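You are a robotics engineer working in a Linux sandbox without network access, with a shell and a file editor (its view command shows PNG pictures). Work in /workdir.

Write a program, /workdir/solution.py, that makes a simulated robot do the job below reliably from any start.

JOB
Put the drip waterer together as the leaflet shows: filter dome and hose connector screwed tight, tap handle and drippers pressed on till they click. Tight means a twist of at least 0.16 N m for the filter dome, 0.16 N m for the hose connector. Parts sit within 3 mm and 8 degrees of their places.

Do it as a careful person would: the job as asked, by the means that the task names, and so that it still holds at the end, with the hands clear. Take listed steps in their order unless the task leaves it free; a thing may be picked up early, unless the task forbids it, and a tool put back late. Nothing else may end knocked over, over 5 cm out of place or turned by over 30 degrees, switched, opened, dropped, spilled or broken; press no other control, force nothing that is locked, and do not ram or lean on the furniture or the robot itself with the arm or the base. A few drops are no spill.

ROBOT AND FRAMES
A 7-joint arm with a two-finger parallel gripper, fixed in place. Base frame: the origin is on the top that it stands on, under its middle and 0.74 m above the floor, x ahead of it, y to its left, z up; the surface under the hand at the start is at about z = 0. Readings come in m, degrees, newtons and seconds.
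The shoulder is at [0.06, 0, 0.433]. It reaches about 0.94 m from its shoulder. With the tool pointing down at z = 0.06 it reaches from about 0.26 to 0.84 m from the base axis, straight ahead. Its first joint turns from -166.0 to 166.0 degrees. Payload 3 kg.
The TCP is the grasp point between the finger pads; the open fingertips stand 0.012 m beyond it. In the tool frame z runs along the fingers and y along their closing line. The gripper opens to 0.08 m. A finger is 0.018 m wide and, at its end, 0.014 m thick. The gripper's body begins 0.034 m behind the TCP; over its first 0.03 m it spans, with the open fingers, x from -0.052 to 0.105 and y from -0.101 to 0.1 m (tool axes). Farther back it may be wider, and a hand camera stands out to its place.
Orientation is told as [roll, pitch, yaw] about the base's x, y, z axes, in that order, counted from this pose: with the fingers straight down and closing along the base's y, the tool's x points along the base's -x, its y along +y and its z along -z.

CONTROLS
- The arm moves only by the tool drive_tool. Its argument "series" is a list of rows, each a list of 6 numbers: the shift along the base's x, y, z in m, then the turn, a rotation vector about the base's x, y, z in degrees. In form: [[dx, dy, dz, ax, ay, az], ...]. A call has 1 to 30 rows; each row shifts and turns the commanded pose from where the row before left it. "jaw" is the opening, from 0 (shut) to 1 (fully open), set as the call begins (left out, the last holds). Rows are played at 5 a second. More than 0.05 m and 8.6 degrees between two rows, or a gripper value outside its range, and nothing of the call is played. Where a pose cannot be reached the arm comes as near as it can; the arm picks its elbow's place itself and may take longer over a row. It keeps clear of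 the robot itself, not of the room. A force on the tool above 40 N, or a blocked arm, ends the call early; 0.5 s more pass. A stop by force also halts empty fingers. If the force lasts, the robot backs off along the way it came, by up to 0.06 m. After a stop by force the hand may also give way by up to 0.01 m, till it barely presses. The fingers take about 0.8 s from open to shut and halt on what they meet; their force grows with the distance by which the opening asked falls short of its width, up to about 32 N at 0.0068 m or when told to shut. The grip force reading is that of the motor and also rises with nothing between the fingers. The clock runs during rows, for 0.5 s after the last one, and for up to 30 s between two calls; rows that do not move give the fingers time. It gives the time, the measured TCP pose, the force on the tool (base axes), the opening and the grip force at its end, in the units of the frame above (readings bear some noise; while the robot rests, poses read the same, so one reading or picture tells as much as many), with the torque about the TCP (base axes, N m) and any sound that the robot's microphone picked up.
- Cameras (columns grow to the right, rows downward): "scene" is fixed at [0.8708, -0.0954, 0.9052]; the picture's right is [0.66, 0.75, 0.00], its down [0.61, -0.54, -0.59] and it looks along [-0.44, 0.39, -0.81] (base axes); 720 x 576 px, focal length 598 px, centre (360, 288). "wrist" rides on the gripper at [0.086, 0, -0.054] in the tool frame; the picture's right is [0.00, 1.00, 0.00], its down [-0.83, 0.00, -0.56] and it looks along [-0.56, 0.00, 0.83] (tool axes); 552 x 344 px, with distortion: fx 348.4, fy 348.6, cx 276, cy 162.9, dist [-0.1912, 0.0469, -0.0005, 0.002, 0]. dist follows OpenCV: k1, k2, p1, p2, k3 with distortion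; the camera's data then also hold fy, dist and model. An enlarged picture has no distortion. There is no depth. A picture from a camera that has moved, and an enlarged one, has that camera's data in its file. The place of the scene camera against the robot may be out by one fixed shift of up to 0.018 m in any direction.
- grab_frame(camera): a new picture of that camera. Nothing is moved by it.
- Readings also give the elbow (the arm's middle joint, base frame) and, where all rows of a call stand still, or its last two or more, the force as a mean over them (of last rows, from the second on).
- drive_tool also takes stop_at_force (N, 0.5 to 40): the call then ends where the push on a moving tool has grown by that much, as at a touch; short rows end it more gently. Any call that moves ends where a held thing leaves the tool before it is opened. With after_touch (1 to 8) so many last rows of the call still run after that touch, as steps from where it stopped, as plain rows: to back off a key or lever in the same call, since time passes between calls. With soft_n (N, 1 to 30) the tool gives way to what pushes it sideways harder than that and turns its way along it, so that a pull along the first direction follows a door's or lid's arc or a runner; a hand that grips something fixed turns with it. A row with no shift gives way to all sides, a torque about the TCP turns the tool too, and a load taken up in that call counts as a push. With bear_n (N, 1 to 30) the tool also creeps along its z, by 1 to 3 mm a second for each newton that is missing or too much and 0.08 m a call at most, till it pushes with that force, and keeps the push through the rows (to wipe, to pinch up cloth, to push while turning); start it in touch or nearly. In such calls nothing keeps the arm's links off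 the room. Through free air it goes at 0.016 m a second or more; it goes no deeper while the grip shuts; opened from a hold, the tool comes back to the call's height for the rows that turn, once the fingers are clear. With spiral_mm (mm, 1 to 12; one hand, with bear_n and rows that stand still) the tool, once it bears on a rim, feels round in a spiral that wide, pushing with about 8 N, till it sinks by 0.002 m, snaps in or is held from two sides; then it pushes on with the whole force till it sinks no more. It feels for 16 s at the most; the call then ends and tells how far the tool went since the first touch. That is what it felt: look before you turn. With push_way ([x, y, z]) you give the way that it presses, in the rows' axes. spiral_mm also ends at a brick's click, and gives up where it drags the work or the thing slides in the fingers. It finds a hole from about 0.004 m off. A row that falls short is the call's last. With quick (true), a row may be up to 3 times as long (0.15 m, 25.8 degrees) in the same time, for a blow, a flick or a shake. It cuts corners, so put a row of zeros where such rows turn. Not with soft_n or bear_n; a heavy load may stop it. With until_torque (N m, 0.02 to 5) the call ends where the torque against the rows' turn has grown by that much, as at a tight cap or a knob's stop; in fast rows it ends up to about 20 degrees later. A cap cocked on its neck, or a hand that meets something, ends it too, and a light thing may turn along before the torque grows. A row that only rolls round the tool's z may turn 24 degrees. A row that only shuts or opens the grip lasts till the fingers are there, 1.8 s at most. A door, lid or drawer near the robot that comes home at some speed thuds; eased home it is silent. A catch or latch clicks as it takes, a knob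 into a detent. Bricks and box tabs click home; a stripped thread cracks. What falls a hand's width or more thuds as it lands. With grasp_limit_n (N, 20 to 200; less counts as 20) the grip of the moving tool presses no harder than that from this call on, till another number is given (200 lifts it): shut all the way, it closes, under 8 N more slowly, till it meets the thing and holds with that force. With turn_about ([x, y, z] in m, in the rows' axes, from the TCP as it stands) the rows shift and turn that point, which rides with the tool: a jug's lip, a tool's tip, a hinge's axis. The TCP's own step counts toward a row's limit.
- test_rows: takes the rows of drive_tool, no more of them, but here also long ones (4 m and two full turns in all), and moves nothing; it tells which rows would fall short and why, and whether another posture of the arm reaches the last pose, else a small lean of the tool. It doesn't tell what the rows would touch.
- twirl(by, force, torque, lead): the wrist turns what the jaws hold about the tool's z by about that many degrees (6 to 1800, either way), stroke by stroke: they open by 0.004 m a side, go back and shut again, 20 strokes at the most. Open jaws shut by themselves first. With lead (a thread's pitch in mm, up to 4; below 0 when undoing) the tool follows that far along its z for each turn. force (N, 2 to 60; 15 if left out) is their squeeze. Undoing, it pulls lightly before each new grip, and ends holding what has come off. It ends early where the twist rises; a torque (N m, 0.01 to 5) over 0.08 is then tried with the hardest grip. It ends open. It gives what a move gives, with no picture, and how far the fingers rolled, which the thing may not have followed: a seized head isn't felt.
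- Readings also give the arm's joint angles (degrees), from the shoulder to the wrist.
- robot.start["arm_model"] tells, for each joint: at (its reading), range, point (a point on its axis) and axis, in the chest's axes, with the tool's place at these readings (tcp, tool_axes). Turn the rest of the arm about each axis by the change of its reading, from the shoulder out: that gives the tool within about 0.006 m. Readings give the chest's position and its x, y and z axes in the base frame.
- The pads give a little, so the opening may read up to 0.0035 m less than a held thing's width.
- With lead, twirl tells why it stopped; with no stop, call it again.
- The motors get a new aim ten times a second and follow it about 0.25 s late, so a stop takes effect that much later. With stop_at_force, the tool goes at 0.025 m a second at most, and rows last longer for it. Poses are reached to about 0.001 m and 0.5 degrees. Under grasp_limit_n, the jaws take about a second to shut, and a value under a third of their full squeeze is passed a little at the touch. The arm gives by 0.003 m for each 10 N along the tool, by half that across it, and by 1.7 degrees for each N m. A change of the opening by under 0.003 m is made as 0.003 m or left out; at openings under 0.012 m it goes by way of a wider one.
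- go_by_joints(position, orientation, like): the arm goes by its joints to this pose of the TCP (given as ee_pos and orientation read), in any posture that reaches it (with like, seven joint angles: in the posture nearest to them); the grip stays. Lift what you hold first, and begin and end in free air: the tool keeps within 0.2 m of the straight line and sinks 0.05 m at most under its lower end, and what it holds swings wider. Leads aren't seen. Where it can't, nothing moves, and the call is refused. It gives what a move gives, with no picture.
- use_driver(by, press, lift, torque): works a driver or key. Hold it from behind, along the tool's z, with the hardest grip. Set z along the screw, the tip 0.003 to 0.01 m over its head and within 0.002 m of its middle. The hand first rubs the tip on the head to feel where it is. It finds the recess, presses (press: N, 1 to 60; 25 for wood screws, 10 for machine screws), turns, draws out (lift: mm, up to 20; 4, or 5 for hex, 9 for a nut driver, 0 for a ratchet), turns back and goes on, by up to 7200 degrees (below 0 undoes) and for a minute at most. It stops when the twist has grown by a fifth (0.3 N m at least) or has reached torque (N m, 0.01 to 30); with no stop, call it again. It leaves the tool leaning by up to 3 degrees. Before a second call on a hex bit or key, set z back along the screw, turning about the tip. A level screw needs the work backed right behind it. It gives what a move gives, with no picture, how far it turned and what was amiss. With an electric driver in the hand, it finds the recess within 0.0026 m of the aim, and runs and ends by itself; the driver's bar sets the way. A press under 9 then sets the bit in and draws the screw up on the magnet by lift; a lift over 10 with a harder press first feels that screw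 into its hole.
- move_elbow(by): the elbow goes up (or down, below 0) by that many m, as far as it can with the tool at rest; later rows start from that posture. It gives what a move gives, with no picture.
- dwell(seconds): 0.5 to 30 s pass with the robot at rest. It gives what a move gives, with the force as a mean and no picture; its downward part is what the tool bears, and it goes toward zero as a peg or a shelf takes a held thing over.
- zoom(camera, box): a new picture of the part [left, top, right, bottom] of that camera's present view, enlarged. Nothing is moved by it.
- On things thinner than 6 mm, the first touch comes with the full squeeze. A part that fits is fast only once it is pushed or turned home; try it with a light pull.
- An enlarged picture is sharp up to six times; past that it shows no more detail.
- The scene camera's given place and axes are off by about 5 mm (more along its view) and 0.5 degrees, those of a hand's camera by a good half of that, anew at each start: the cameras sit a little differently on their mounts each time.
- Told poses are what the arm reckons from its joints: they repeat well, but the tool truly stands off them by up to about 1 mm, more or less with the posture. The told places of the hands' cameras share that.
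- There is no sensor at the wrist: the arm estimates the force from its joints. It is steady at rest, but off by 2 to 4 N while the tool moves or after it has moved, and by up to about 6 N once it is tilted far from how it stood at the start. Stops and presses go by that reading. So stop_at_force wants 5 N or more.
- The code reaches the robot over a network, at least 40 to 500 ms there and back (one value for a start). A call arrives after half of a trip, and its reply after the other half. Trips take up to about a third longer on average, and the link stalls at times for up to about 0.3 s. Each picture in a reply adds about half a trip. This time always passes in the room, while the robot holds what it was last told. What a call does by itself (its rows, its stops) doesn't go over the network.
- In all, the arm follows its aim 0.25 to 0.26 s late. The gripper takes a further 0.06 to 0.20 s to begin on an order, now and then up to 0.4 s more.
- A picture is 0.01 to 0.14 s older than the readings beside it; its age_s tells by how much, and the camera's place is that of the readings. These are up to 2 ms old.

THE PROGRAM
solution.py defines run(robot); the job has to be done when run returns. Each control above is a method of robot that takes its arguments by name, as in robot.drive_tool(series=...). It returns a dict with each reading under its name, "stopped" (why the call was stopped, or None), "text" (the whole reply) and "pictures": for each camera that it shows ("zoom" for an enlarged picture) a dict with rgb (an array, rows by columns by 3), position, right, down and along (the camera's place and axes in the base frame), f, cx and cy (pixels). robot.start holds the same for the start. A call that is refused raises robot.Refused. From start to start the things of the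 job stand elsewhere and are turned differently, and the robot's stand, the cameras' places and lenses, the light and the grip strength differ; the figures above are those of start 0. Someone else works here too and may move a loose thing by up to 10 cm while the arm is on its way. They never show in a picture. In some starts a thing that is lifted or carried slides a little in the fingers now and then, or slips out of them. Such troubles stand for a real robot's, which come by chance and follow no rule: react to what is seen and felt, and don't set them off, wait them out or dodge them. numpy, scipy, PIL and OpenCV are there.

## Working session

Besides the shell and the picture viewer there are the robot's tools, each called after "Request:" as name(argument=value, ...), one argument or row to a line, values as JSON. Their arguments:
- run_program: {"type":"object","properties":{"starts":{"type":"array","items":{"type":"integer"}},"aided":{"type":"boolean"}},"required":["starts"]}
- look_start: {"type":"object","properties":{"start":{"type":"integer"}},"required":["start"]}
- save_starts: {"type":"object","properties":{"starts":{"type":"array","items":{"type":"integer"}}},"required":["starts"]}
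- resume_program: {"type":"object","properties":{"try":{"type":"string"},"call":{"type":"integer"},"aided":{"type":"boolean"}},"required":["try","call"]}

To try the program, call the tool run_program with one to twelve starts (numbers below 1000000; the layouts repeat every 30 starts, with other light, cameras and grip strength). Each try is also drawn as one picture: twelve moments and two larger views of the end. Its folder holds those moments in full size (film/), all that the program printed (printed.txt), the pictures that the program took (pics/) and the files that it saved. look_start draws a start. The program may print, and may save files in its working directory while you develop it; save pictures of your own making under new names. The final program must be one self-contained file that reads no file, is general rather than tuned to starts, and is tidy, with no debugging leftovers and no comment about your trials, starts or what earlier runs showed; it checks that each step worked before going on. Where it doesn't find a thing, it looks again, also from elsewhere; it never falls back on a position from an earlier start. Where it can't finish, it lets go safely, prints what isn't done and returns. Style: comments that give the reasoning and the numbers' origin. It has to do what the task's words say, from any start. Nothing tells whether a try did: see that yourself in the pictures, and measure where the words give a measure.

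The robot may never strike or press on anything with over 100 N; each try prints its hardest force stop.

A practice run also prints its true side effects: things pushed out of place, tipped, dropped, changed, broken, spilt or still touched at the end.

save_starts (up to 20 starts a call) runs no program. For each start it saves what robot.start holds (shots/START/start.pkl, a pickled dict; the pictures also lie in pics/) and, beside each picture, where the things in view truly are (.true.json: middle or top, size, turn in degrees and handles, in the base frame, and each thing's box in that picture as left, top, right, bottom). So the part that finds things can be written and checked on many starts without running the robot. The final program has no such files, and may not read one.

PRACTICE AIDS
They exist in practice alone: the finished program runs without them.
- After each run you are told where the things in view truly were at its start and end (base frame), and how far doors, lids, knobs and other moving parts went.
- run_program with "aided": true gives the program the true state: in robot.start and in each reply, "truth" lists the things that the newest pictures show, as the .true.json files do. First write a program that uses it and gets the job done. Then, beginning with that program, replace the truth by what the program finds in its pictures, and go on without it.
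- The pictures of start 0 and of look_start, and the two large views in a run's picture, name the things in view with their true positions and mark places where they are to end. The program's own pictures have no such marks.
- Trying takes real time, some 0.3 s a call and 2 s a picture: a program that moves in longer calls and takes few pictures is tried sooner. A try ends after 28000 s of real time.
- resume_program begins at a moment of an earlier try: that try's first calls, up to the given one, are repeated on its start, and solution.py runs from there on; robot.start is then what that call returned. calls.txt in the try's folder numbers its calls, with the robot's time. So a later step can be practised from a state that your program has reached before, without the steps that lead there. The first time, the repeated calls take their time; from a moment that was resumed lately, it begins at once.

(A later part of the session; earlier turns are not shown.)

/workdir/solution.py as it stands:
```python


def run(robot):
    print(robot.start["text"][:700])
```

```bash
cd /workdir && cat src/c_arm.py src/i_plan.py
```

```text
# ---------------------------------------------------------------------------
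# Moving the arm.
# ---------------------------------------------------------------------------

class Trouble(Exception):
    """A step did not work out; whoever asked for it looks again and tries anew."""


class NoWay(Trouble):
    """No way was found for a move; the arm has not touched anything."""


class Lost(Trouble):
    """A search of the whole bench has not found the part."""


class Arm:
    def __init__(self, robot):
        self.robot = robot
        self.load = np.zeros((0, 3))        # surface points of what the fingers hold, in the tool's axes
        self.random = np.random.default_rng(0)
        self.heard = ""
        self.read(robot.start)

    def read(self, reply):
        self.reply = reply
        R = Rotation.from_euler("xyz", reply["orientation"], degrees=True).as_matrix()
        self.pose = frame(R @ FINGERS_DOWN[:3, :3], 1000 * np.array(reply["ee_pos"]))
        self.joints = np.array(reply["joint angles"])
        self.opening = 1000 * reply["grip_width"]
        self.force, self.twist = np.array(reply["force"]), reply["wrist_torque"][2]
        self.heard += "".join(line for line in reply["text"].splitlines() if line.startswith("heard"))
        return reply

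    def call(self, control, **arguments):
        try:
            reply = getattr(self.robot, control)(**arguments)
        except self.robot.Refused as refusal:
            log("refused", control, np.array(arguments.get("like", 0.0)), self.joints)  # DEV
            raise NoWay(f"{control} was refused: {refusal}") from None
        trace(control, arguments, reply)  # DEV
        return self.read(reply)

    def drive(self, rows, **options):
        """drive_tool, with the rows' shifts in mm."""
        series = np.reshape(rows, (-1, 6)) * np.r_[np.full(3, 0.001), np.ones(3)]
        return self.call("drive_tool", series=series.tolist(), **options)

    def wait(self, seconds=0.5):
        return self.call("dwell", seconds=seconds)

    def grip(self, opening, **options):
        return self.drive(np.zeros(6), jaw=float(np.clip(opening / 80, 0, 1)), **options)

    def slide(self, T, stride=15.0, **options):
        """Straight to the pose T, `stride` mm a row."""
        d = difference(self.pose, T)
        n = int(np.clip(np.ceil(max(length(d[:3]) / stride, length(d[3:]) / 5)), 1, 28))
        return self.drive([d / n] * n + [np.zeros(6)], **options)

    def feel(self, T, force=5):
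        """Towards T until something is touched; at 5 mm a second the stop's lag adds only a millimetre."""
        return self.slide(T, stride=1.0, stop_at_force=force)

    def bear(self, force, aside=(0, 0), **options):
        """Presses straight down with that force, while it moves `aside`."""
        return self.drive([np.r_[aside, np.zeros(4)] / 8] * 8, bear_n=force, push_way=[0, 0, -1], **options)

    def swing(self, axis, degrees, pace, **options):
        """Turns about the vertical through the point `axis`, `pace` degrees a row. Returns how far it got."""
        start, n = self.pose, int(np.ceil(abs(degrees) / pace))
        poses = shift(*axis) @ turn("z", np.linspace(0, degrees, n + 1)) @ shift(*-axis) @ start
        self.drive([difference(a, b) for a, b in zip(poses, poses[1:])] + [np.zeros(6)], **options)
        return abs(difference(start, self.pose)[5])

    def room(self, q, blocks):
        """How far the robot and its load stay from everything in the postures q."""
        T = tool_pose(q)
        least = np.minimum(hand_clearance(T, self.opening, blocks + STAND + TRUNK), arm_clearance(q, blocks + STAND))
        if len(self.load):
            least = np.minimum(least, clearance(place(T, self.load), blocks + STAND + TRUNK))
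        return least

    def lowest(self, T):
        return place(T, np.vstack([finger_points(self.opening), PALM_POINTS[::7], self.load]))[..., 2].min(-1)

    def travel(self, goal, blocks, wanted=18.0):
        """To the posture `goal`, keeping `wanted` mm from the blocks."""
        for q in Route(self, goal, blocks, wanted).stops():
            T = tool_pose(q)
            turned = Rotation.from_matrix(T[:3, :3] @ FINGERS_DOWN[:3, :3]).as_euler("xyz", degrees=True)
            reply = self.call("go_by_joints", position=(T[:3, 3] / 1000).tolist(),
                              orientation=turned.tolist(), like=q.tolist())
            if reply["stopped"] or length(self.pose[:3, 3] - T[:3, 3]) > 10:
                raise Trouble(f"the arm was stopped on its way: {reply['stopped']}")

    def choices(self, T, blocks, wanted=8.0):
        """Clear postures for the pose T with their costs: the handiest first, each well unlike those before."""
        q = postures(T)
        change = np.abs(q - self.joints)
        cost = awkwardness(q) + change.sum(1) / 600 + change[:, :6].sum(1) / 300 * (len(self.load) > 0)
        while np.isfinite(cost).any():
            k = np.argmin(cost)
            clear = arm_clearance(q[k], blocks + STAND) > wanted
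            if clear:
                yield q[k], cost[k]
            cost[np.abs(q - q[k]).max(1) < (35 if clear else 15)] = np.inf


class Route:
    """A clear way from the arm's posture to another: a list of postures, joined straight in joint space."""

    def __init__(self, arm, goal, blocks, wanted):
        self.arm, self.blocks, self.wanted = arm, blocks, wanted
        self.ends = np.array([arm.joints, goal])
        poses = tool_pose(self.ends)
        self.places, self.room, self.low = at(poses), arm.room(self.ends, blocks) - 1, arm.lowest(poses) - 4
        # The empty hand stays over the tallest loose part (68 mm), wherever that may have been moved to.
        # A part is carried low and slowly, so that it doesn't bounce or roll far if it should fall.
        self.loaded = len(arm.load) > 0
        self.cruise, self.stride = (45.0, 45.0) if self.loaded else (75.0, np.inf)
        log("route room", self.room) if self.room.min() < 0 else 0  # DEV

    def stops(self):
        way = self.find()
        if way is None and self.loaded:     # a part has to be put somewhere, so half the room has to do
            self.wanted, self.room = self.wanted / 2, np.minimum(self.room, self.room / 2)
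            way = self.find()
        if way is None:
            raise NoWay("there is no clear way to the next pose")
        return self.divided(self.lowered(self.divided(way)) if self.loaded else way)[1:]

    def clear(self, a, b):
        q = np.linspace(a, b, 2 + int(np.abs(a - b).max() / 2))
        # Near its two ends a way can't have more room than the ends have themselves.
        T = tool_pose(q)
        gone = at(T)[:, None] - self.places
        away = np.maximum(length(gone) - 60, length(gone[..., :2]) * (self.room < 8))
        need = np.minimum(self.wanted, (self.room + 0.2 * away).min(1))
        height = np.minimum(self.cruise, (self.low + 0.4 * length(gone[..., :2])).min(1))
        return (self.arm.lowest(T) >= height).all() and all(
            (self.arm.room(q[k::4], self.blocks) >= need[k::4]).all() for k in range(min(4, len(q))))

    def arched(self, rise):
        """The joints turn evenly, but the TCP is drawn to the straight line, arched up by `rise`; or None."""
        way = list(np.linspace(*self.ends, 7))
        for k in range(1, len(way) - 1):
            share = k / (len(way) - 1)
            aim = self.places[0] + share * (self.places[1] - self.places[0]) + rise * np.sin(np.pi * share) ** 0.5 * UP
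            way[k] = follow(way[k], frame(tool_pose(way[k])[:3, :3], aim))
            if way[k] is None:
                return None
        return way

    def raised(self, q):
        """Ways from q straight up, each longer than the one before."""
        ways, T = [[q]], tool_pose(q)
        for rise in (30, 60, 100, 150, 220):
            q = follow(q, shift(z=rise) @ T)
            if q is None or not self.clear(ways[-1][-1], q):
                break
            ways.append(ways[-1] + [q])
        return ways

    def find(self):
        (start, goal), random = self.ends, self.arm.random
        if self.clear(start, goal):
            return [start, goal]
        for rise in (0, 25, 60, 110) * self.loaded:
            way = self.arched(rise)
            if way and all(self.clear(a, b) for a, b in zip(way, way[1:])):
                return way
        trees = self.raised(start), self.raised(goal)
        for out, back in sorted(itertools.product(*trees), key=lambda pair: len(pair[0]) ** 3 + len(pair[1]) ** 3)[1:]:
            if self.clear(out[-1], back[-1]):
                return self.shortened(out + back[::-1])
        # Otherwise ways grow from both ends towards chance postures with the hand high, until two of them meet.
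        for tries in range(500):
            aim = start + random.uniform() * (goal - start)
            aim[[1, 3]] += random.uniform() * (np.array([0, 110]) - aim[[1, 3]])
            aim = np.clip(aim + random.normal(0, 8 + tries / 15, 7), JOINT_LOW + 6, JOINT_HIGH - 6)
            tree = trees[tries % 2]
            way = min(tree, key=lambda way: length(way[-1] - aim))
            q = way[-1] + (aim - way[-1]) * random.choice([0.1, 0.3, 1.0])
            if self.clear(way[-1], q):
                tree.append(way + [q])
                out, back = (min(tree, key=lambda way: length(way[-1] - q)) for tree in trees)
                if self.clear(out[-1], back[-1]):
                    return self.shortened(out + back[::-1])
        return None

    def shortened(self, way):
        if len(way) < 3:
            return way
        k = next(k for k in range(len(way) - 1, 0, -1) if k == 1 or self.clear(way[0], way[k]))
        return way[:1] + self.shortened(way[k:])

    def divided(self, way):
        """In pieces short enough that the arm keeps to the checked way, and gathers no speed with a part."""
        stops = way[:1]
        for q in way[1:]:
            path = length(np.diff(at(tool_pose(np.linspace(stops[-1], q, 9))), axis=0)).sum()
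            pieces = max(path / self.stride, np.max(np.abs(q - stops[-1]) / [40, 30, 40, 40, 60, 50, 90]))
            stops += list(np.linspace(stops[-1], q, int(np.ceil(pieces - 0.01)) + 1)[1:])
        return stops

    def lowered(self, way):
        """With every stop let down as far as the way stays clear."""
        for drop in (60, 60, 30, 30, 15, 15, 8):
            for k in range(1, len(way) - 1):
                T = shift(z=-drop) @ tool_pose(way[k])
                q = follow(way[k], T) if self.arm.lowest(T) > self.low.min() else None
                if q is not None and self.clear(way[k - 1], q) and self.clear(q, way[k + 1]):
                    way[k] = q
        return way
# ---------------------------------------------------------------------------
# Choosing how to take a part, where to set it down, and how to bring it to its seat.
# ---------------------------------------------------------------------------

STANDOFF = 40.0     # from where the hand goes straight in
STROKE = 90.0       # how far the hand turns a screwed part between two grips
HOVER = 16.0        # between a part's foot and what it is to go on
AWKWARD = 7.0       # a pick that costs more is worth setting the part down elsewhere first; most cost 1 to 5


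@dataclass
class Move:
    """A pose of the tool, the posture from which it is reached in a straight line, and their cost."""
    tool: np.ndarray
    start: np.ndarray
    cost: float
    hold: Hold = None
    opening: float = None
    grip: np.ndarray = None     # the tool's pose in the part's frame once the fingers have closed
    rest: tuple = None          # what the part is to be set down in; None if it goes to its seat


def tight(room, enough):
    """A cost that grows as the room shrinks below `enough`."""
    return 2 * np.maximum(0, 1 - room / enough) ** 2


class Planner:
    def __init__(self, arm, bench):
        self.arm, self.bench = arm, bench
        self.whim = 0.0         # chance added to the costs, so that a new try need not repeat a failed one
        self.failed = []        # tool poses of picks that have not got hold of the part

    def cheapest(self, costs, work_out, most=60):
        """The best of the moves that work_out(k) gives, trying the k of least cost first."""
        costs, best = costs + self.whim * self.arm.random.uniform(size=len(costs)), None
        for tried, k in enumerate(np.argsort(costs)):
            if not np.isfinite(costs[k]) or (best is not None and (costs[k] + 0.4 > best.cost or tried > most)):
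                break
            move = work_out(k)
            if move is not None:
                move.cost += costs[k]
                best = move if best is None or move.cost < best.cost else best
        return best

    def reach(self, T, start, blocks, then=None, stroke=0.0):
        """The move from the pose `start` straight to T, if the arm can make it, go on to `then` and turn the hand."""
        best = None
        for q, cost in itertools.islice(self.arm.choices(T, blocks), 5):
            if best is not None and cost > best.cost:
                break
            ends = [follow(q, end) for end in (start, then) if end is not None]
            if all(end is not None and np.abs(end - q).max() < 40 for end in ends):
                ends = np.array(ends + [q + stroke * np.eye(7)[6]])
                room = arm_clearance(ends, blocks + STAND).min()
                cost += max(0.0, awkwardness(ends).max() - awkwardness(q)) + 2 * tight(room, 30)
                if joint_margin(ends).min() > 1 and room > 6 and (best is None or cost < best.cost):
                    best = Move(T, ends[0], cost)
        return best

    def grips(self, part, T, hold, pitches, sides=(0,), cramped=False):
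        """Poses of the tool in the part's frame for that hold, and their costs."""
        standing = abs(T[2, 2]) > 0.75
        spins = np.arange(0, 360 if hold.out else 180, 15) if standing else [0, -12, 12, -24, 24]
        backs = hold.backs + (hold.backs[-1] + 3,) * cramped
        spin, pitch, flip, back, side = grid(spins if part.round and hold.axis != "z" else [0],
                                             pitches, [0, 180], backs, sides)
        level = heading(np.cross(T[2, :3], UP)) if part.round and not standing else 0.0
        along = {"x": turn("z", 90), "y": np.eye(4), "z": turn("x", 90)}[hold.axis]
        G = (turn("z", level + spin) @ shift(hold.out, 0, hold.height) @ along @ turn("y", pitch) @ FINGERS_DOWN
             @ turn("z", flip) @ shift(side, 0, -back))
        tool = T @ G
        tilt, slope = angle(tool[:, :3, 2], -UP), np.degrees(np.arcsin(np.abs(tool[:, 2, 1]).clip(0, 1)))
        keep = (tilt < 66) & (slope < 30)
        off_middle = (back - hold.backs[0]) / 12 + np.abs(side) / 12
        return G[keep], ((tilt / 60) ** 2 + slope / 15 + off_middle + (hold.axis == "z"))[keep]

    def settings(self, part, G, opening, rest, share=1.0):
        """For grips G, tool poses that set the part down on z = 0 in that rest; and costs, inf where none does."""
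        up = part.resting(rest, 0, 0, 0, 0)[2, :3] @ G[:, :3, :3]         # in the tool's axes
        if part.round and rest[0] % 180:                                  # it may lie on any side
            axis = G[:, 2, :3]
            side = unit(np.cross(axis, [0, 1, 0]))
            side = np.where(np.abs(axis[:, 1:2]) > 0.7, [0, 0, -1], side * -np.sign(side[:, 2:] + 1e-9))
            up = axis * np.cos(np.radians(rest[0])) + side * np.sin(np.radians(rest[0]))
        exact = np.degrees(np.arctan2(up[:, 0], -up[:, 2]))
        poses, costs = np.tile(np.eye(4), (len(G), 1, 1)), np.full(len(G), np.inf)
        most = part.lean if rest == UPRIGHT else 36.0       # on its side it settles from almost any tilt
        for lean in np.linspace(0, share * most, 5):
            tilt = exact - np.clip(exact, -lean, lean)
            todo = np.isinf(costs) & (np.abs(tilt) < 62) & (np.abs(up[:, 1]) < 0.45)
            if todo.any():
                T = (turn("y", tilt) @ FINGERS_DOWN @ turn("x", -np.degrees(np.arcsin(up[:, 1].clip(-1, 1)))))[todo]
                T = shift(z=-place(T @ inv(G[todo]), part.points)[..., 2].min(-1)) @ T
                room = hand_clearance(T, opening, [TABLE])      # below zero the fingertips touch down first
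                cost = (tilt[todo] / 60) ** 2 + 2 * (lean / most) ** 2 + tight(room, 4)
                poses[todo], costs[todo] = T, np.where(room > -1.5, cost, np.inf)
        return poses, costs

    def pick(self, part, T, rest, skew, cramped):
        """The best way to take the part at pose T: for setting it down in `rest`, or else for mounting it.

        The closing fingers may have to swing the part by `skew`. If `cramped`, they come with
        4 mm less to spare on each side, may graze things, and may take it with their very tips.
        """
        T, spare = part.nudged(T, np.r_[np.zeros(5), skew]), abs(skew) / 3 - 8 * cramped
        blocks = self.bench.obstacles(but=part, margin=2)
        own = [block.moved(T) for block in part.blocks]
        options = []
        for hold in part.holds:
            opening = hold.opening + spare
            if rest is None and not hold.final:
                continue
            if rest is None:
                G, costs = self.grips(part, T, hold, part.slants)
            else:
                G, costs = self.grips(part, T, hold, np.arange(-180, 180, 4), [-5, 0, 5], cramped)
                above = place(T @ G, finger_points(opening))[..., 2].min(-1) > self.bench.ground(part.middle(T)) - 8
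                # Some of the lean is kept in hand, as the grip never comes out just as planned.
                G, costs = G[above], costs[above] + self.settings(part, G[above], hold.opening, rest, 0.75)[1]
            G, costs = G[costs < np.inf], costs[costs < np.inf]
            way_in = np.array([T @ G @ shift(z=-back) for back in (0, STANDOFF)])
            rooms, near = (hand_clearance(way_in, opening, things).min(0) for things in (blocks, STAND + TRUNK))
            rooms = np.min([rooms, near, clearance(place(T @ G, PALM_POINTS), own)], 0)
            costs = costs + 2 * tight(near, 25)         # the robot may refuse to come that close to itself
            for tool in self.failed:                    # within about 15 degrees and 12 mm it is the same pick
                costs += AWKWARD * (np.abs(T @ G - tool)[:, :3] < [0.25, 0.25, 0.25, 12]).all((1, 2))
            options += [(cost + tight(room, 5), grip, hold) for cost, room, grip in zip(costs, rooms, G)
                        if room > 0.4 - cramped]

        seatings = {}

        def work_out(k):
            _, grip, hold = options[k]
            move = self.reach(T @ grip, T @ grip @ shift(z=-STANDOFF), blocks, shift(z=25) @ T @ grip)
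            if move is not None and rest is None:
                key = np.round(inv(grip)[:3, 2:], 2).tobytes()         # grips that differ only by a spin mount alike
                if key not in seatings:
                    seatings[key] = self.mount(part, grip, hold)
                if seatings[key] is None:
                    return None
                move.cost += seatings[key].cost
            if move is not None:
                move.hold, move.opening, move.grip, move.rest = hold, hold.opening + spare, grip, rest
            return move

        return self.cheapest(np.array([option[0] for option in options]), work_out)

    def mount(self, part, grip, hold):
        """The best way to bring the part, held in that grip, down on its seat."""
        blocks = self.bench.obstacles(but=part, margin=2)
        seat = self.bench.seat(part)
        T = seat @ shift(z=part.drop) @ turn("z", np.arange(0, 360, 15 if part.round else 180)) @ grip
        swings = (0, -STROKE / 2, -STROKE) if part.joint == "screwed" else (0,)
        rooms = np.min([hand_clearance(seat @ turn("z", swing) @ inv(seat) @ T, hold.width + 7, blocks + STAND + TRUNK)
                        for swing in swings], 0)
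        rise = part.rise - part.drop + HOVER
        # The camera has to see the part's foot and the seat from where the hand hovers.
        eye = at(shift(z=rise) @ T, 86, 0, -54)
        mounted = [block.moved(other.pose) for other in self.bench.parts for block in other.blocks
                   if other.mounted and other.seat[0] != part.seat[0]]
        blind = clearance(np.linspace(eye, at(seat, z=part.rise), 16).swapaxes(0, 1), mounted) < 3
        # Seen along the manifold, the part hides the fittings that tell where the seat is.
        lengthwise = (T[:, :3, 0] @ seat[:3, 0]) ** 4
        costs = np.where(rooms > 0.4, tight(rooms, 7) + 3 * blind + lengthwise, np.inf)
        return self.cheapest(costs, lambda k: self.reach(
            T[k], shift(z=rise) @ T[k], blocks, shift(z=STANDOFF) @ T[k], stroke=-swings[-1]))

    def push(self, part, home):
        """The pose with the fingertips on the mounted part: as at `home`, but as little tilted as there is room for."""
        top, opening = part.push
        blocks = self.bench.obstacles(but=part, margin=2) + STAND
        lean = np.degrees(np.arctan2(-home[2, 0], -home[2, 2]))
        for share in (1, 0.5, 0):
            T = frame((home @ turn("y", share * lean))[:3, :3], at(self.bench.seat(part), z=top)) @ shift(z=-12)
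            q = follow(self.arm.joints, shift(z=STANDOFF) @ T)
            hand_fits = hand_clearance(T, self.arm.opening, blocks + TRUNK) > 2
            if hand_fits and q is not None and arm_clearance(q, blocks) > 6:
                break
        return T

    def spots(self, part):
        """Free spots on the mat, and their costs: least near the part, where the arm works at ease."""
        x, y = grid(np.arange(-360, 361, 30), np.arange(-125, 141, 22))
        points = place(self.bench.manifold, np.c_[x, y, np.full(len(x), MAT_TOP + 16)])
        blocks = [block for block in self.bench.obstacles(but=part) if at(block.pose, z=block.half[2])[2] > MAT_TOP + 1]
        inside = np.minimum(MAT.half[0] - np.abs(x), MAT.half[1] - np.abs(y - MAT.pose[1, 3]))
        room = np.minimum(clearance(points[:, None], blocks + STAND, far=100), 1.3 * inside) - part.radius
        ease = length(points[:, :2] - SHOULDER[:2])
        costs = ((ease - 450) / 170) ** 2 + 2 * tight(room, 60) + length(points - part.middle()) / 300
        costs[room < 22] = np.inf
        chosen = []
        for k in np.argsort(costs):
            if np.isfinite(costs[k]) and len(chosen) < 10 and all(length(points[k] - points[j]) > 45 for j in chosen):
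                chosen.append(k)
        return points[chosen] * [1, 1, 0] + [0, 0, MAT_TOP], costs[chosen]

    def put(self, part, grip, hold, rest):
        """The best way to set the held part down in that rest, where its next step can be taken.

        With no rest, it is set down as it comes with the fingers straight down.
        """
        opening = hold.opening
        if rest is None:
            pose = shift(z=np.vstack([place(inv(grip), part.points), FINGER_POINTS])[:, 2].max()) @ FINGERS_DOWN
        else:
            (pose,), (cost,) = self.settings(part, grip[None], opening, rest)
            if np.isinf(cost):
                return None
        plan_ahead = rest is not None and (rest != UPRIGHT or not part.round)
        blocks = self.bench.obstacles(but=part, margin=4)
        points, costs = self.spots(part)
        k, yaw = grid(np.arange(len(points)), np.arange(0, 360, 20))
        T = shift(*points[k].T) @ turn("z", yaw) @ shift(*-part.middle(pose @ inv(grip))[:2]) @ pose
        others = [block for block in blocks if at(block.pose, z=block.half[2])[2] > MAT_TOP + 1] + STAND + TRUNK
        rooms = np.min([hand_clearance(T @ shift(z=-back), opening, others) for back in (0, STANDOFF)], 0)
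        costs = np.where(rooms > 5, costs[k] + tight(rooms, 20), np.inf)

        def work_out(k):
            move = self.reach(T[k], shift(z=25) @ T[k], blocks, T[k] @ shift(z=-STANDOFF))
            if move is not None and plan_ahead:
                then = self.take(part, self.settled(part, T[k] @ inv(grip), rest), last_resort=False)
                if then is None:
                    return None
                move.cost += then.cost
            return move

        return self.cheapest(costs, work_out, most=6 if plan_ahead else 60)

    def settled(self, part, T, rest):
        """The pose that the part settles in when it is let go at T on the mat."""
        middle = part.middle(T)
        still = part.resting(rest, 0, 0, 0, 0)
        axis = 2 if rest[0] % 180 else 0
        return part.resting(rest, heading(T[:3, axis]) - heading(still[:3, axis]), middle[0], middle[1], MAT_TOP)

    def take(self, part, T, last_resort=True):
        """The pick that brings the part at pose T nearest to its seat without being awkward; or else the cheapest."""
        poses = sorted(part.alike(T), key=part.tilt)
        standing = part.tilt(poses[0]) < 40
        aims = [(None, 0, False)] * int(standing) + [(UPRIGHT, 0, False)] * int(last_resort or not standing)
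        if last_resort:
            # Else it is first set down where it is easier to take. In a corner, or at the end of the
            # arm's reach, the hand has no choice of direction.
            skews = [0] if standing and part.round else [0, 12, -12, 24, -24, 36, -36]
            aims += [(part.rests[:2][-1], skew, cramped) for cramped in (False, True) for skew in skews]
        moves = []
        for aim in aims:
            moves += filter(None, [self.pick(part, pose, *aim) for pose in poses[:1 if standing else 2]])
            if any(move.cost < AWKWARD for move in moves):
                break
        return min(moves, key=lambda move: move.cost, default=None)
```

```bash
cd /workdir && cat src/f_things.py && cat build.py ed.py
```

```text
# ---------------------------------------------------------------------------
# The things of the job. Sizes were measured in close pictures of the hand's camera.
# The manifold's frame lies on the table under its middle: x runs from the inlet to the
# last outlet, and y points to the leaflet.
# ---------------------------------------------------------------------------

MAT_TOP, BODY_TOP, NECK_TOP = 8.0, 50.0, 69.0
INLET_X, TAP_X, FILTER_X = -145.0, -88.0, -20.0
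OUTLET_X = 46.0 + 35.0 * np.arange(4)
INLET = [lathe((10, 50), (10, 59.5), (8.6, 61)) + [INLET_X, 0, 0]]
TAP = [place(shift(TAP_X) @ turn("z", 30), lathe((10.9, 50), (10.9, 55), sides=6)),
       brick(3.2, 3.2, 55, 67) + [TAP_X, 0, 0]]
OUTLETS = [[lathe((2.9, 50), (2.9, 57.7), (1.8, 61), sides=16) + [x, 0, 0]] for x in OUTLET_X]
BORE = [lathe((12.5, NECK_TOP)) + [FILTER_X, 0, 0]]
BRASS = INLET + TAP + sum(OUTLETS, [])

MAT = box((-400, 400), (-160, 170), (-50, MAT_TOP))
TABLE = box((-2000, 2000), (-2000, 2000), (-200, 0))
BASE_PLATE = box((-180, 180), (-45, 45), (0, 18))
CORNER_STOPS = [box(sorted((160 * i, 188 * i)), sorted((26 * j, 53 * j)), (0, 18)) for i in (-1, 1) for j in (-1, 1)]
BODY = [box((-166, 166), (-17, 17), (0, BODY_TOP)), post(27.5, 0, 55, FILTER_X), post(18.5, 0, NECK_TOP, FILTER_X)]
FITTINGS = [post(10, 0, 61, INLET_X), post(11, 0, 55, TAP_X), post(5, 0, 67, TAP_X),
            *(post(3, 0, 61, x) for x in OUTLET_X)]
RING_RAILS = [box((x - 3, x + 3), (22, 98), (0, 18)) for x in (-264, -236)]
RING_REST = box((-267, -233), (22, 98), (0, 18))
# The leaflet leans back by 28 degrees from y = 180 to the window sill; the wall is behind it.
LEAFLET = [Block(shift(0, 180) @ turn("x", -28) @ shift(0, 40, 150), np.array([210.0, 40.0, 160.0])),
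           box((-210, 210), (180, 380), (0, 4))]
LEAFLET_TOP = LEAFLET[0].moved(shift(0, 37, 70))      # too high up for a part to show in front of it
WALL = [box((-2000, 2000), (330, 900), (245, 300)), box((-2000, 2000), (380, 900), (0, 2000))]


UPRIGHT, UPSIDE_DOWN = (0, 0), (180, 0)


@dataclass
class Hold:
    """A way to pinch a part: along which of its axes, how high up, and how wide it is there."""
    axis: str
    height: float
    width: float
    backs: tuple = (0, 3, 6)        # how far the TCP may stay behind that point
    final: bool = True              # whether the part can be mounted in this hold
    out: float = 0.0                # how far the pinch is from the part's axis

    @property
    def opening(self):
        """7 mm to spare on each side; inside the ring there is room for 4."""
        return self.width + (8 if self.out else 14)


@dataclass(eq=False)
class Part:
    """A loose part. Its frame lies in the middle of the face that is down once it is mounted."""
    name: str
    colour: str
    pieces: list            # convex pieces that make up its outline
    blocks: list            # its bulk, for keeping clear of it
    rests: list             # turns about its x and y that it can come to rest in
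    holds: list
    seat: tuple             # x and z of its frame on the manifold, and z of the top of what it goes on
    joint: str              # "laid", "pushed", "screwed" or "clicked"
    pitch: float = 0.0      # of its thread; both threads take three turns
    lean: float = 5.0       # it settles when let go with this tilt: two thirds of what tips it over
    drop: float = 0.0       # how far over its seat it has to be let go
    over: float = 0.0       # the top of anything higher that it has to pass over on its way down
    push: tuple = None      # the height of the face that fingertips can press on, and their opening for it
    tone: float = None      # its log(red / green), where another part has a like colour
    cap: list = None        # the piece that alone shows its colour from afar
    core: np.ndarray = None         # a piece of another colour between them: the cartridge's grey mesh
    round: bool = True
    convex: bool = False    # see-through, latticed or a ring: its patch of colour is taken by the hull
    reversible: bool = False        # both its ends are alike
    pose: np.ndarray = None
    sure: float = 0.0       # how well the last sighting bore that pose out, from 0 to 1
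    mounted: bool = False

    def __post_init__(self):
        self.points = np.vstack(self.pieces)
        self.rim = self.seat[2] - self.seat[1]
        self.rise = max(self.seat[2], self.over) - self.seat[1]
        self.patch = [self.points] if self.convex else self.pieces
        self.outline = self.patch if self.joint == "laid" else self.pieces
        self.height = self.points[:, 2].max()
        self.radius = length(self.points[:, :2]).max()
        self.skin = np.vstack([block.skin(9) for block in self.blocks])
        self.slants = [0, -10, 10, -20, 20] if self.joint == "clicked" else [0]     # of the hand that mounts it
        self.shams = []     # places where something was taken for it that a close look did not bear out

    def middle(self, T=None):
        return at(self.pose if T is None else T, z=self.height / 2)

    def resting(self, rest, yaw, x, y, level):
        """Its pose in that rest, with its middle over (x, y) and its lowest point at z = level."""
        T = turn("x", rest[0]) @ turn("y", rest[1]) @ shift(z=-self.height / 2)
        return shift(x, y, level - place(T, self.points)[:, 2].min()) @ turn("z", yaw) @ T

    def tilt(self, T=None):
        return angle((self.pose if T is None else T)[..., :3, 2], UP)

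    def nudged(self, T, x):
        """The pose T shifted by x[:3] and turned by x[3:6] about the part's middle."""
        middle = self.middle(T)
        return shift(*middle) @ step(x) @ shift(*-middle) @ T

    def alike(self, T):
        """The poses that can't be told from T."""
        return [T] + [T @ shift(z=self.height) @ turn("x", 180)] * self.reversible


def make_parts():
    """The parts in the order of the leaflet's steps 2 to 7."""
    sector = np.array([(r * np.cos(a), r * np.sin(a), z) for r in (19.5, 27) for a in (0, np.pi / 12) for z in (0, 5)])
    ring = [place(turn("z", a), sector) for a in range(0, 360, 15)]
    cartridge = [lathe((11, 0), (12, 1), (12, 5)), lathe((12, 23), (12, 25)), lathe((12, 43), (12, 47), (11, 48))]
    dome = [lathe((25.3, 0), (25.3, 17.6)), lathe((22.3, 17.6), (22.3, 55.5), (20.9, 57.7), (13, 59.4), (4, 60))]
    connector = [lathe((15.6, 0), (15.6, 17), (13, 20.5)), lathe((8.2, 20.5), (8.2, 28.5)),
                 lathe((6.6, 28.5), (6.6, 32.5)), lathe((6.6, 32), (7.8, 33), (7.8, 39), (5.8, 43))]
    handle = [brick(8, 8, 0, 12, 0.6), brick(24, 6, 12, 28, 3)]
    dripper = [lathe((9.4, 0), (9.4, 19.5), (3.3, 22)), lathe((3.3, 22), (2.6, 27.3), sides=12),
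               lathe((2.6, 27.3), (3.3, 28), (1.8, 33), sides=12)]
    parts = [
        Part("sealing ring", "red", ring, [post(27, 0, 5)], [UPRIGHT],
             [Hold("x", 2.5, 9, (10.2,), out=22.5)], (FILTER_X, 55, NECK_TOP), "laid",
             drop=15.5, push=(5, 42), convex=True, reversible=True),
        Part("filter cartridge", "yellow", cartridge, [post(12, 0, 48)], [UPRIGHT, (90, 0)],
             [Hold("x", 40, 24, (0,)), Hold("x", 28, 24, final=False), Hold("z", 24, 48, final=False)],
             (FILTER_X, 55, NECK_TOP), "pushed", lean=15, push=(48, 0), tone=0.16,
             cap=cartridge[2:], core=lathe((11, 5), (11, 43)), convex=True, reversible=True),
        Part("filter dome", "blue", dome, [post(25.5, 0, 18), post(22.5, 18, 60)], [UPRIGHT, (95, 0)],
             [Hold("x", 40, 46, (0,)), Hold("z", 30, 60, (16, 19), final=False)],      # endwise it is held by its rim
             (FILTER_X, 58.4, NECK_TOP), "screwed", pitch=3.0, lean=25, over=103, convex=True),
        Part("hose connector", "yellow", connector, [post(16, 0, 20.5), post(8.2, 20.5, 43)], [UPRIGHT, (109, 0)],
             [Hold("x", 13, 31)], (INLET_X, 50.5, 61), "screwed", pitch=1.7, lean=33, tone=0.34),
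        Part("tap handle", "orange", handle, [box((-8, 8), (-8, 8), (0, 12)), box((-24, 24), (-6, 6), (12, 28))],
             [UPRIGHT, (97, 0), UPSIDE_DOWN, (0, 37)],
             [Hold("x", 20, 48, (0, 3, 6, 9), final=False), Hold("z", 14, 28, (0, 3, 6, 9), final=False),
              Hold("y", 21, 12, (6,))],
             (TAP_X, 56, 67), "clicked", lean=15, push=(28, 0), round=False),
    ]
    for colour, x in zip(("red", "black", "green", "white"), OUTLET_X):
        parts.append(Part(f"{colour} dripper", colour, dripper, [post(9.5, 0, 21), post(3.3, 21, 33)],
                          [UPRIGHT, (89, 0)], [Hold("x", 12, 18.8), Hold("z", 16.5, 33, final=False)],
                          (x, 50.5, 61), "clicked", lean=25, push=(21.5, 9)))
    return parts


def corners(blocks):
    return [block.skin(15 if block.round else 1e4) for block in blocks]


def find_manifold(picture):
    """The manifold's pose to some millimetres, from its dark green plate and its two big brass fittings."""
    cell = 5.0
    x, y = np.meshgrid(*[np.arange(-900, 900, cell)] * 2)

    def from_above(colour, z):
        points = np.stack([x, y, np.full_like(x, z)], -1)
        pixels = picture.pixels(points)
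        shown = picture.inside(pixels) & (place(inv(picture.pose), points)[..., 2] > 50)
        return picture.sample(picture.colour(colour), pixels) * shown

    plate, brass = from_above("plate", 18), from_above("yellow", 57)
    brass = ramp(cv2.blur(brass, (3, 3)) - cv2.blur(brass, (11, 11)), 0, 0.4)
    brass = cv2.GaussianBlur(cv2.dilate(brass, np.ones((2, 2))), (0, 0), 0.8)
    u, v = np.meshgrid(*[cell * np.arange(-44, 45)] * 2)
    best = (0.0, None)
    for yaw in np.arange(0, 360, 1.5):
        c, s = np.cos(np.radians(yaw)), np.sin(np.radians(yaw))
        # The body hides the plate's middle, so only the rim counts, against what lies round it.
        outside = np.maximum(np.abs(c * u + s * v) - 180, np.abs(c * v - s * u) - 45)
        rim, around = (outside > -15) & (outside <= 0), (outside > 0) & (outside < 25)
        match = cv2.filter2D(plate, -1, np.float32(rim / rim.sum() - 2 * around / around.sum()))
        for along in (INLET_X, TAP_X):
            move = np.float32([[1, 0, -along * c / cell], [0, 1, -along * s / cell]])
            match = match * (0.6 + 0.4 * cv2.warpAffine(brass, move, brass.shape))
        match *= (y * c - x * s > 100) & (np.hypot(x, y) < 800)       # in reach, and facing the robot
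        k = np.unravel_index(np.argmax(match), match.shape)
        if match[k] > best[0]:
            best = (match[k], shift(x[k], y[k]) @ turn("z", yaw))
    log("manifold score", float(best[0]) * 100)  # DEV
    return best[1] if best[0] > 0.18 else None


def blobs(picture, part, hidden):
    """Filled masks of the patches that have the part's colour."""
    mask = np.uint8((picture.colour(part.colour) > 0.5) & (hidden == 0))
    gaps = [int(np.clip(picture.f / 170, 1, 9)) if part.convex else 1]
    if part.core is not None:       # from afar the cartridge shows as three rings, 18 mm apart
        gaps.append(min(50, int(11 * picture.scale(picture.on_level(np.array(picture.size[::-1]) / 2, MAT_TOP)))))
    for gap in gaps:
        disc = cv2.getStructuringElement(cv2.MORPH_ELLIPSE, (2 * gap + 1,) * 2)
        closed = cv2.morphologyEx(mask, cv2.MORPH_CLOSE, disc)
        if part.colour in ("black", "white", "blue"):       # drops shadow lines, edges of the mat and grain
            closed = cv2.morphologyEx(closed, cv2.MORPH_OPEN, np.ones((3, 3), np.uint8))
        outlines = cv2.findContours(closed, cv2.RETR_EXTERNAL, cv2.CHAIN_APPROX_SIMPLE)[0]
        for outline in sorted(outlines, key=cv2.contourArea, reverse=True)[:25]:
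            if cv2.contourArea(outline) > 25:
                blob = np.zeros_like(mask)
                cv2.fillPoly(blob, [cv2.convexHull(outline) if part.convex else outline], 1)
                yield blob


def centroid(mask):
    m = cv2.moments(mask, True)
    return np.array([m["m10"], m["m01"]]) / max(m["m00"], 1), m["m00"]


def compare(blob, mask):
    """The overlap of two masks when laid middle on middle, and the shift in pixels that this takes."""
    off = centroid(blob)[0] - centroid(mask)[0]
    mask = np.roll(mask, np.rint(off[::-1]).astype(int), (0, 1))
    return np.count_nonzero(mask & blob) / np.count_nonzero(mask | blob), off


def guesses(picture, part, blob, ground):
    """Poses of rest at the height `ground` that explain the blob, as (overlap, pose)."""
    middle, area = centroid(blob)
    spot = picture.on_level(middle, ground + 12)
    typical = picture.scale(spot) ** 2 * part.radius * (2 * part.height if part.height > 10 else 3 * part.radius)
    if not 0.2 < area / typical < 2.0:
        return []
    doubt = 0.0
    if part.tone is not None:
        tone = np.median(picture.tones[0][(blob > 0) & (picture.colour(part.colour) > 0.5)])
        doubt = 2.5 * max(0.0, abs(tone - part.tone) - 0.07)
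    found = []
    for rest, outline in [(rest, part.patch) for rest in part.rests] + [(UPRIGHT, part.cap)] * bool(part.cap):
        plain = rest in (UPRIGHT, UPSIDE_DOWN)
        for yaw in [0] if plain and part.round else range(0, 180 if plain else 360, 15):
            T = part.resting(rest, yaw, 0, 0, ground)
            z = place(T, np.vstack(outline))[:, 2].mean()
            T = shift(*picture.on_level(middle, z)[:2]) @ T
            overlap, off = compare(blob, picture.paint(outline, inv(picture.pose) @ T))
            T = shift(*(picture.on_level(middle + off, z) - picture.on_level(middle, z))) @ T
            # The cartridge and the dome are set out standing; many a lying pose has much the same outline.
            unlikely = 0.1 * (part.convex and not plain)
            found.append((overlap - doubt - unlikely, T))
    return found


def meeting(pictures, pixels):
    """The point nearest to the rays through one pixel of each picture."""
    rays = np.array([unit(picture.ray(pixel)) for picture, pixel in zip(pictures, pixels)])
    across = np.eye(3) - rays[:, :, None] * rays[:, None]
    return np.linalg.solve(across.sum(0), sum(A @ at(picture.pose) for A, picture in zip(across, pictures)))


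def free_guesses(pictures, part, patches):
    """Poses at any slope and height that explain a blob in each of two pictures, as (overlap, pose)."""
    middles = np.array([centroid(blob)[0] for blob in patches])
    middle, found = meeting(pictures, middles), []
    for tilt in range(0, 91 if part.reversible else 181, 15):
        ways = max(1, round(18 * np.sin(np.radians(tilt))))
        for yaw, spin in itertools.product(np.arange(ways) * 360 / ways, [0] if part.round else range(0, 180, 30)):
            T = shift(*middle) @ turn("z", yaw) @ turn("x", tilt) @ turn("z", spin) @ shift(z=-part.height / 2)
            overlaps, offs = zip(*[compare(blob, picture.paint(part.patch, inv(picture.pose) @ T))
                                   for picture, blob in zip(pictures, patches)])
            found.append((np.mean(overlaps), shift(*meeting(pictures, middles + offs) - middle) @ T))
    return found


import sys,re,glob,base64
# python build.py [extra dev main] [state.pkl]   |  python build.py final
files=sorted(glob.glob('src/?_*.py'))
if sys.argv[1:]==['final']:
    s=''.join(open(f).read() for f in files)
    s=''.join(l for l in s.splitlines(True) if not l.rstrip().endswith('# DEV')).rstrip().replace('  # FINAL','')+'\n'
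else:
    k=[i for i,f in enumerate(files) if 'a_geo' in f][0]
    s=''.join(open(f).read() for f in files[:k+1]+['src/dev.py']+files[k+1:])
    s=''.join(l for l in s.splitlines(True) if not l.rstrip().endswith('# FINAL'))
    if len(sys.argv)>2: s+='\nSTATE = %r\n'%base64.b64encode(open(sys.argv[2],'rb').read())
    if len(sys.argv)>1: s+=open(sys.argv[1]).read()
open('solution.py','w').write(s); compile(s,'solution.py','exec'); print(len(s.splitlines()),'lines')
def sub(f,a,b,n=1):
    s=open(f).read(); assert s.count(a)>=1,(f,a); open(f,'w').write(s.replace(a,b) if n==0 else s.replace(a,b,n))
def between(f,a,b,new):
    s=open(f).read(); i=s.index(a); j=s.index(b,i) if b else len(s); open(f,'w').write(s[:i]+new+s[j:])
```

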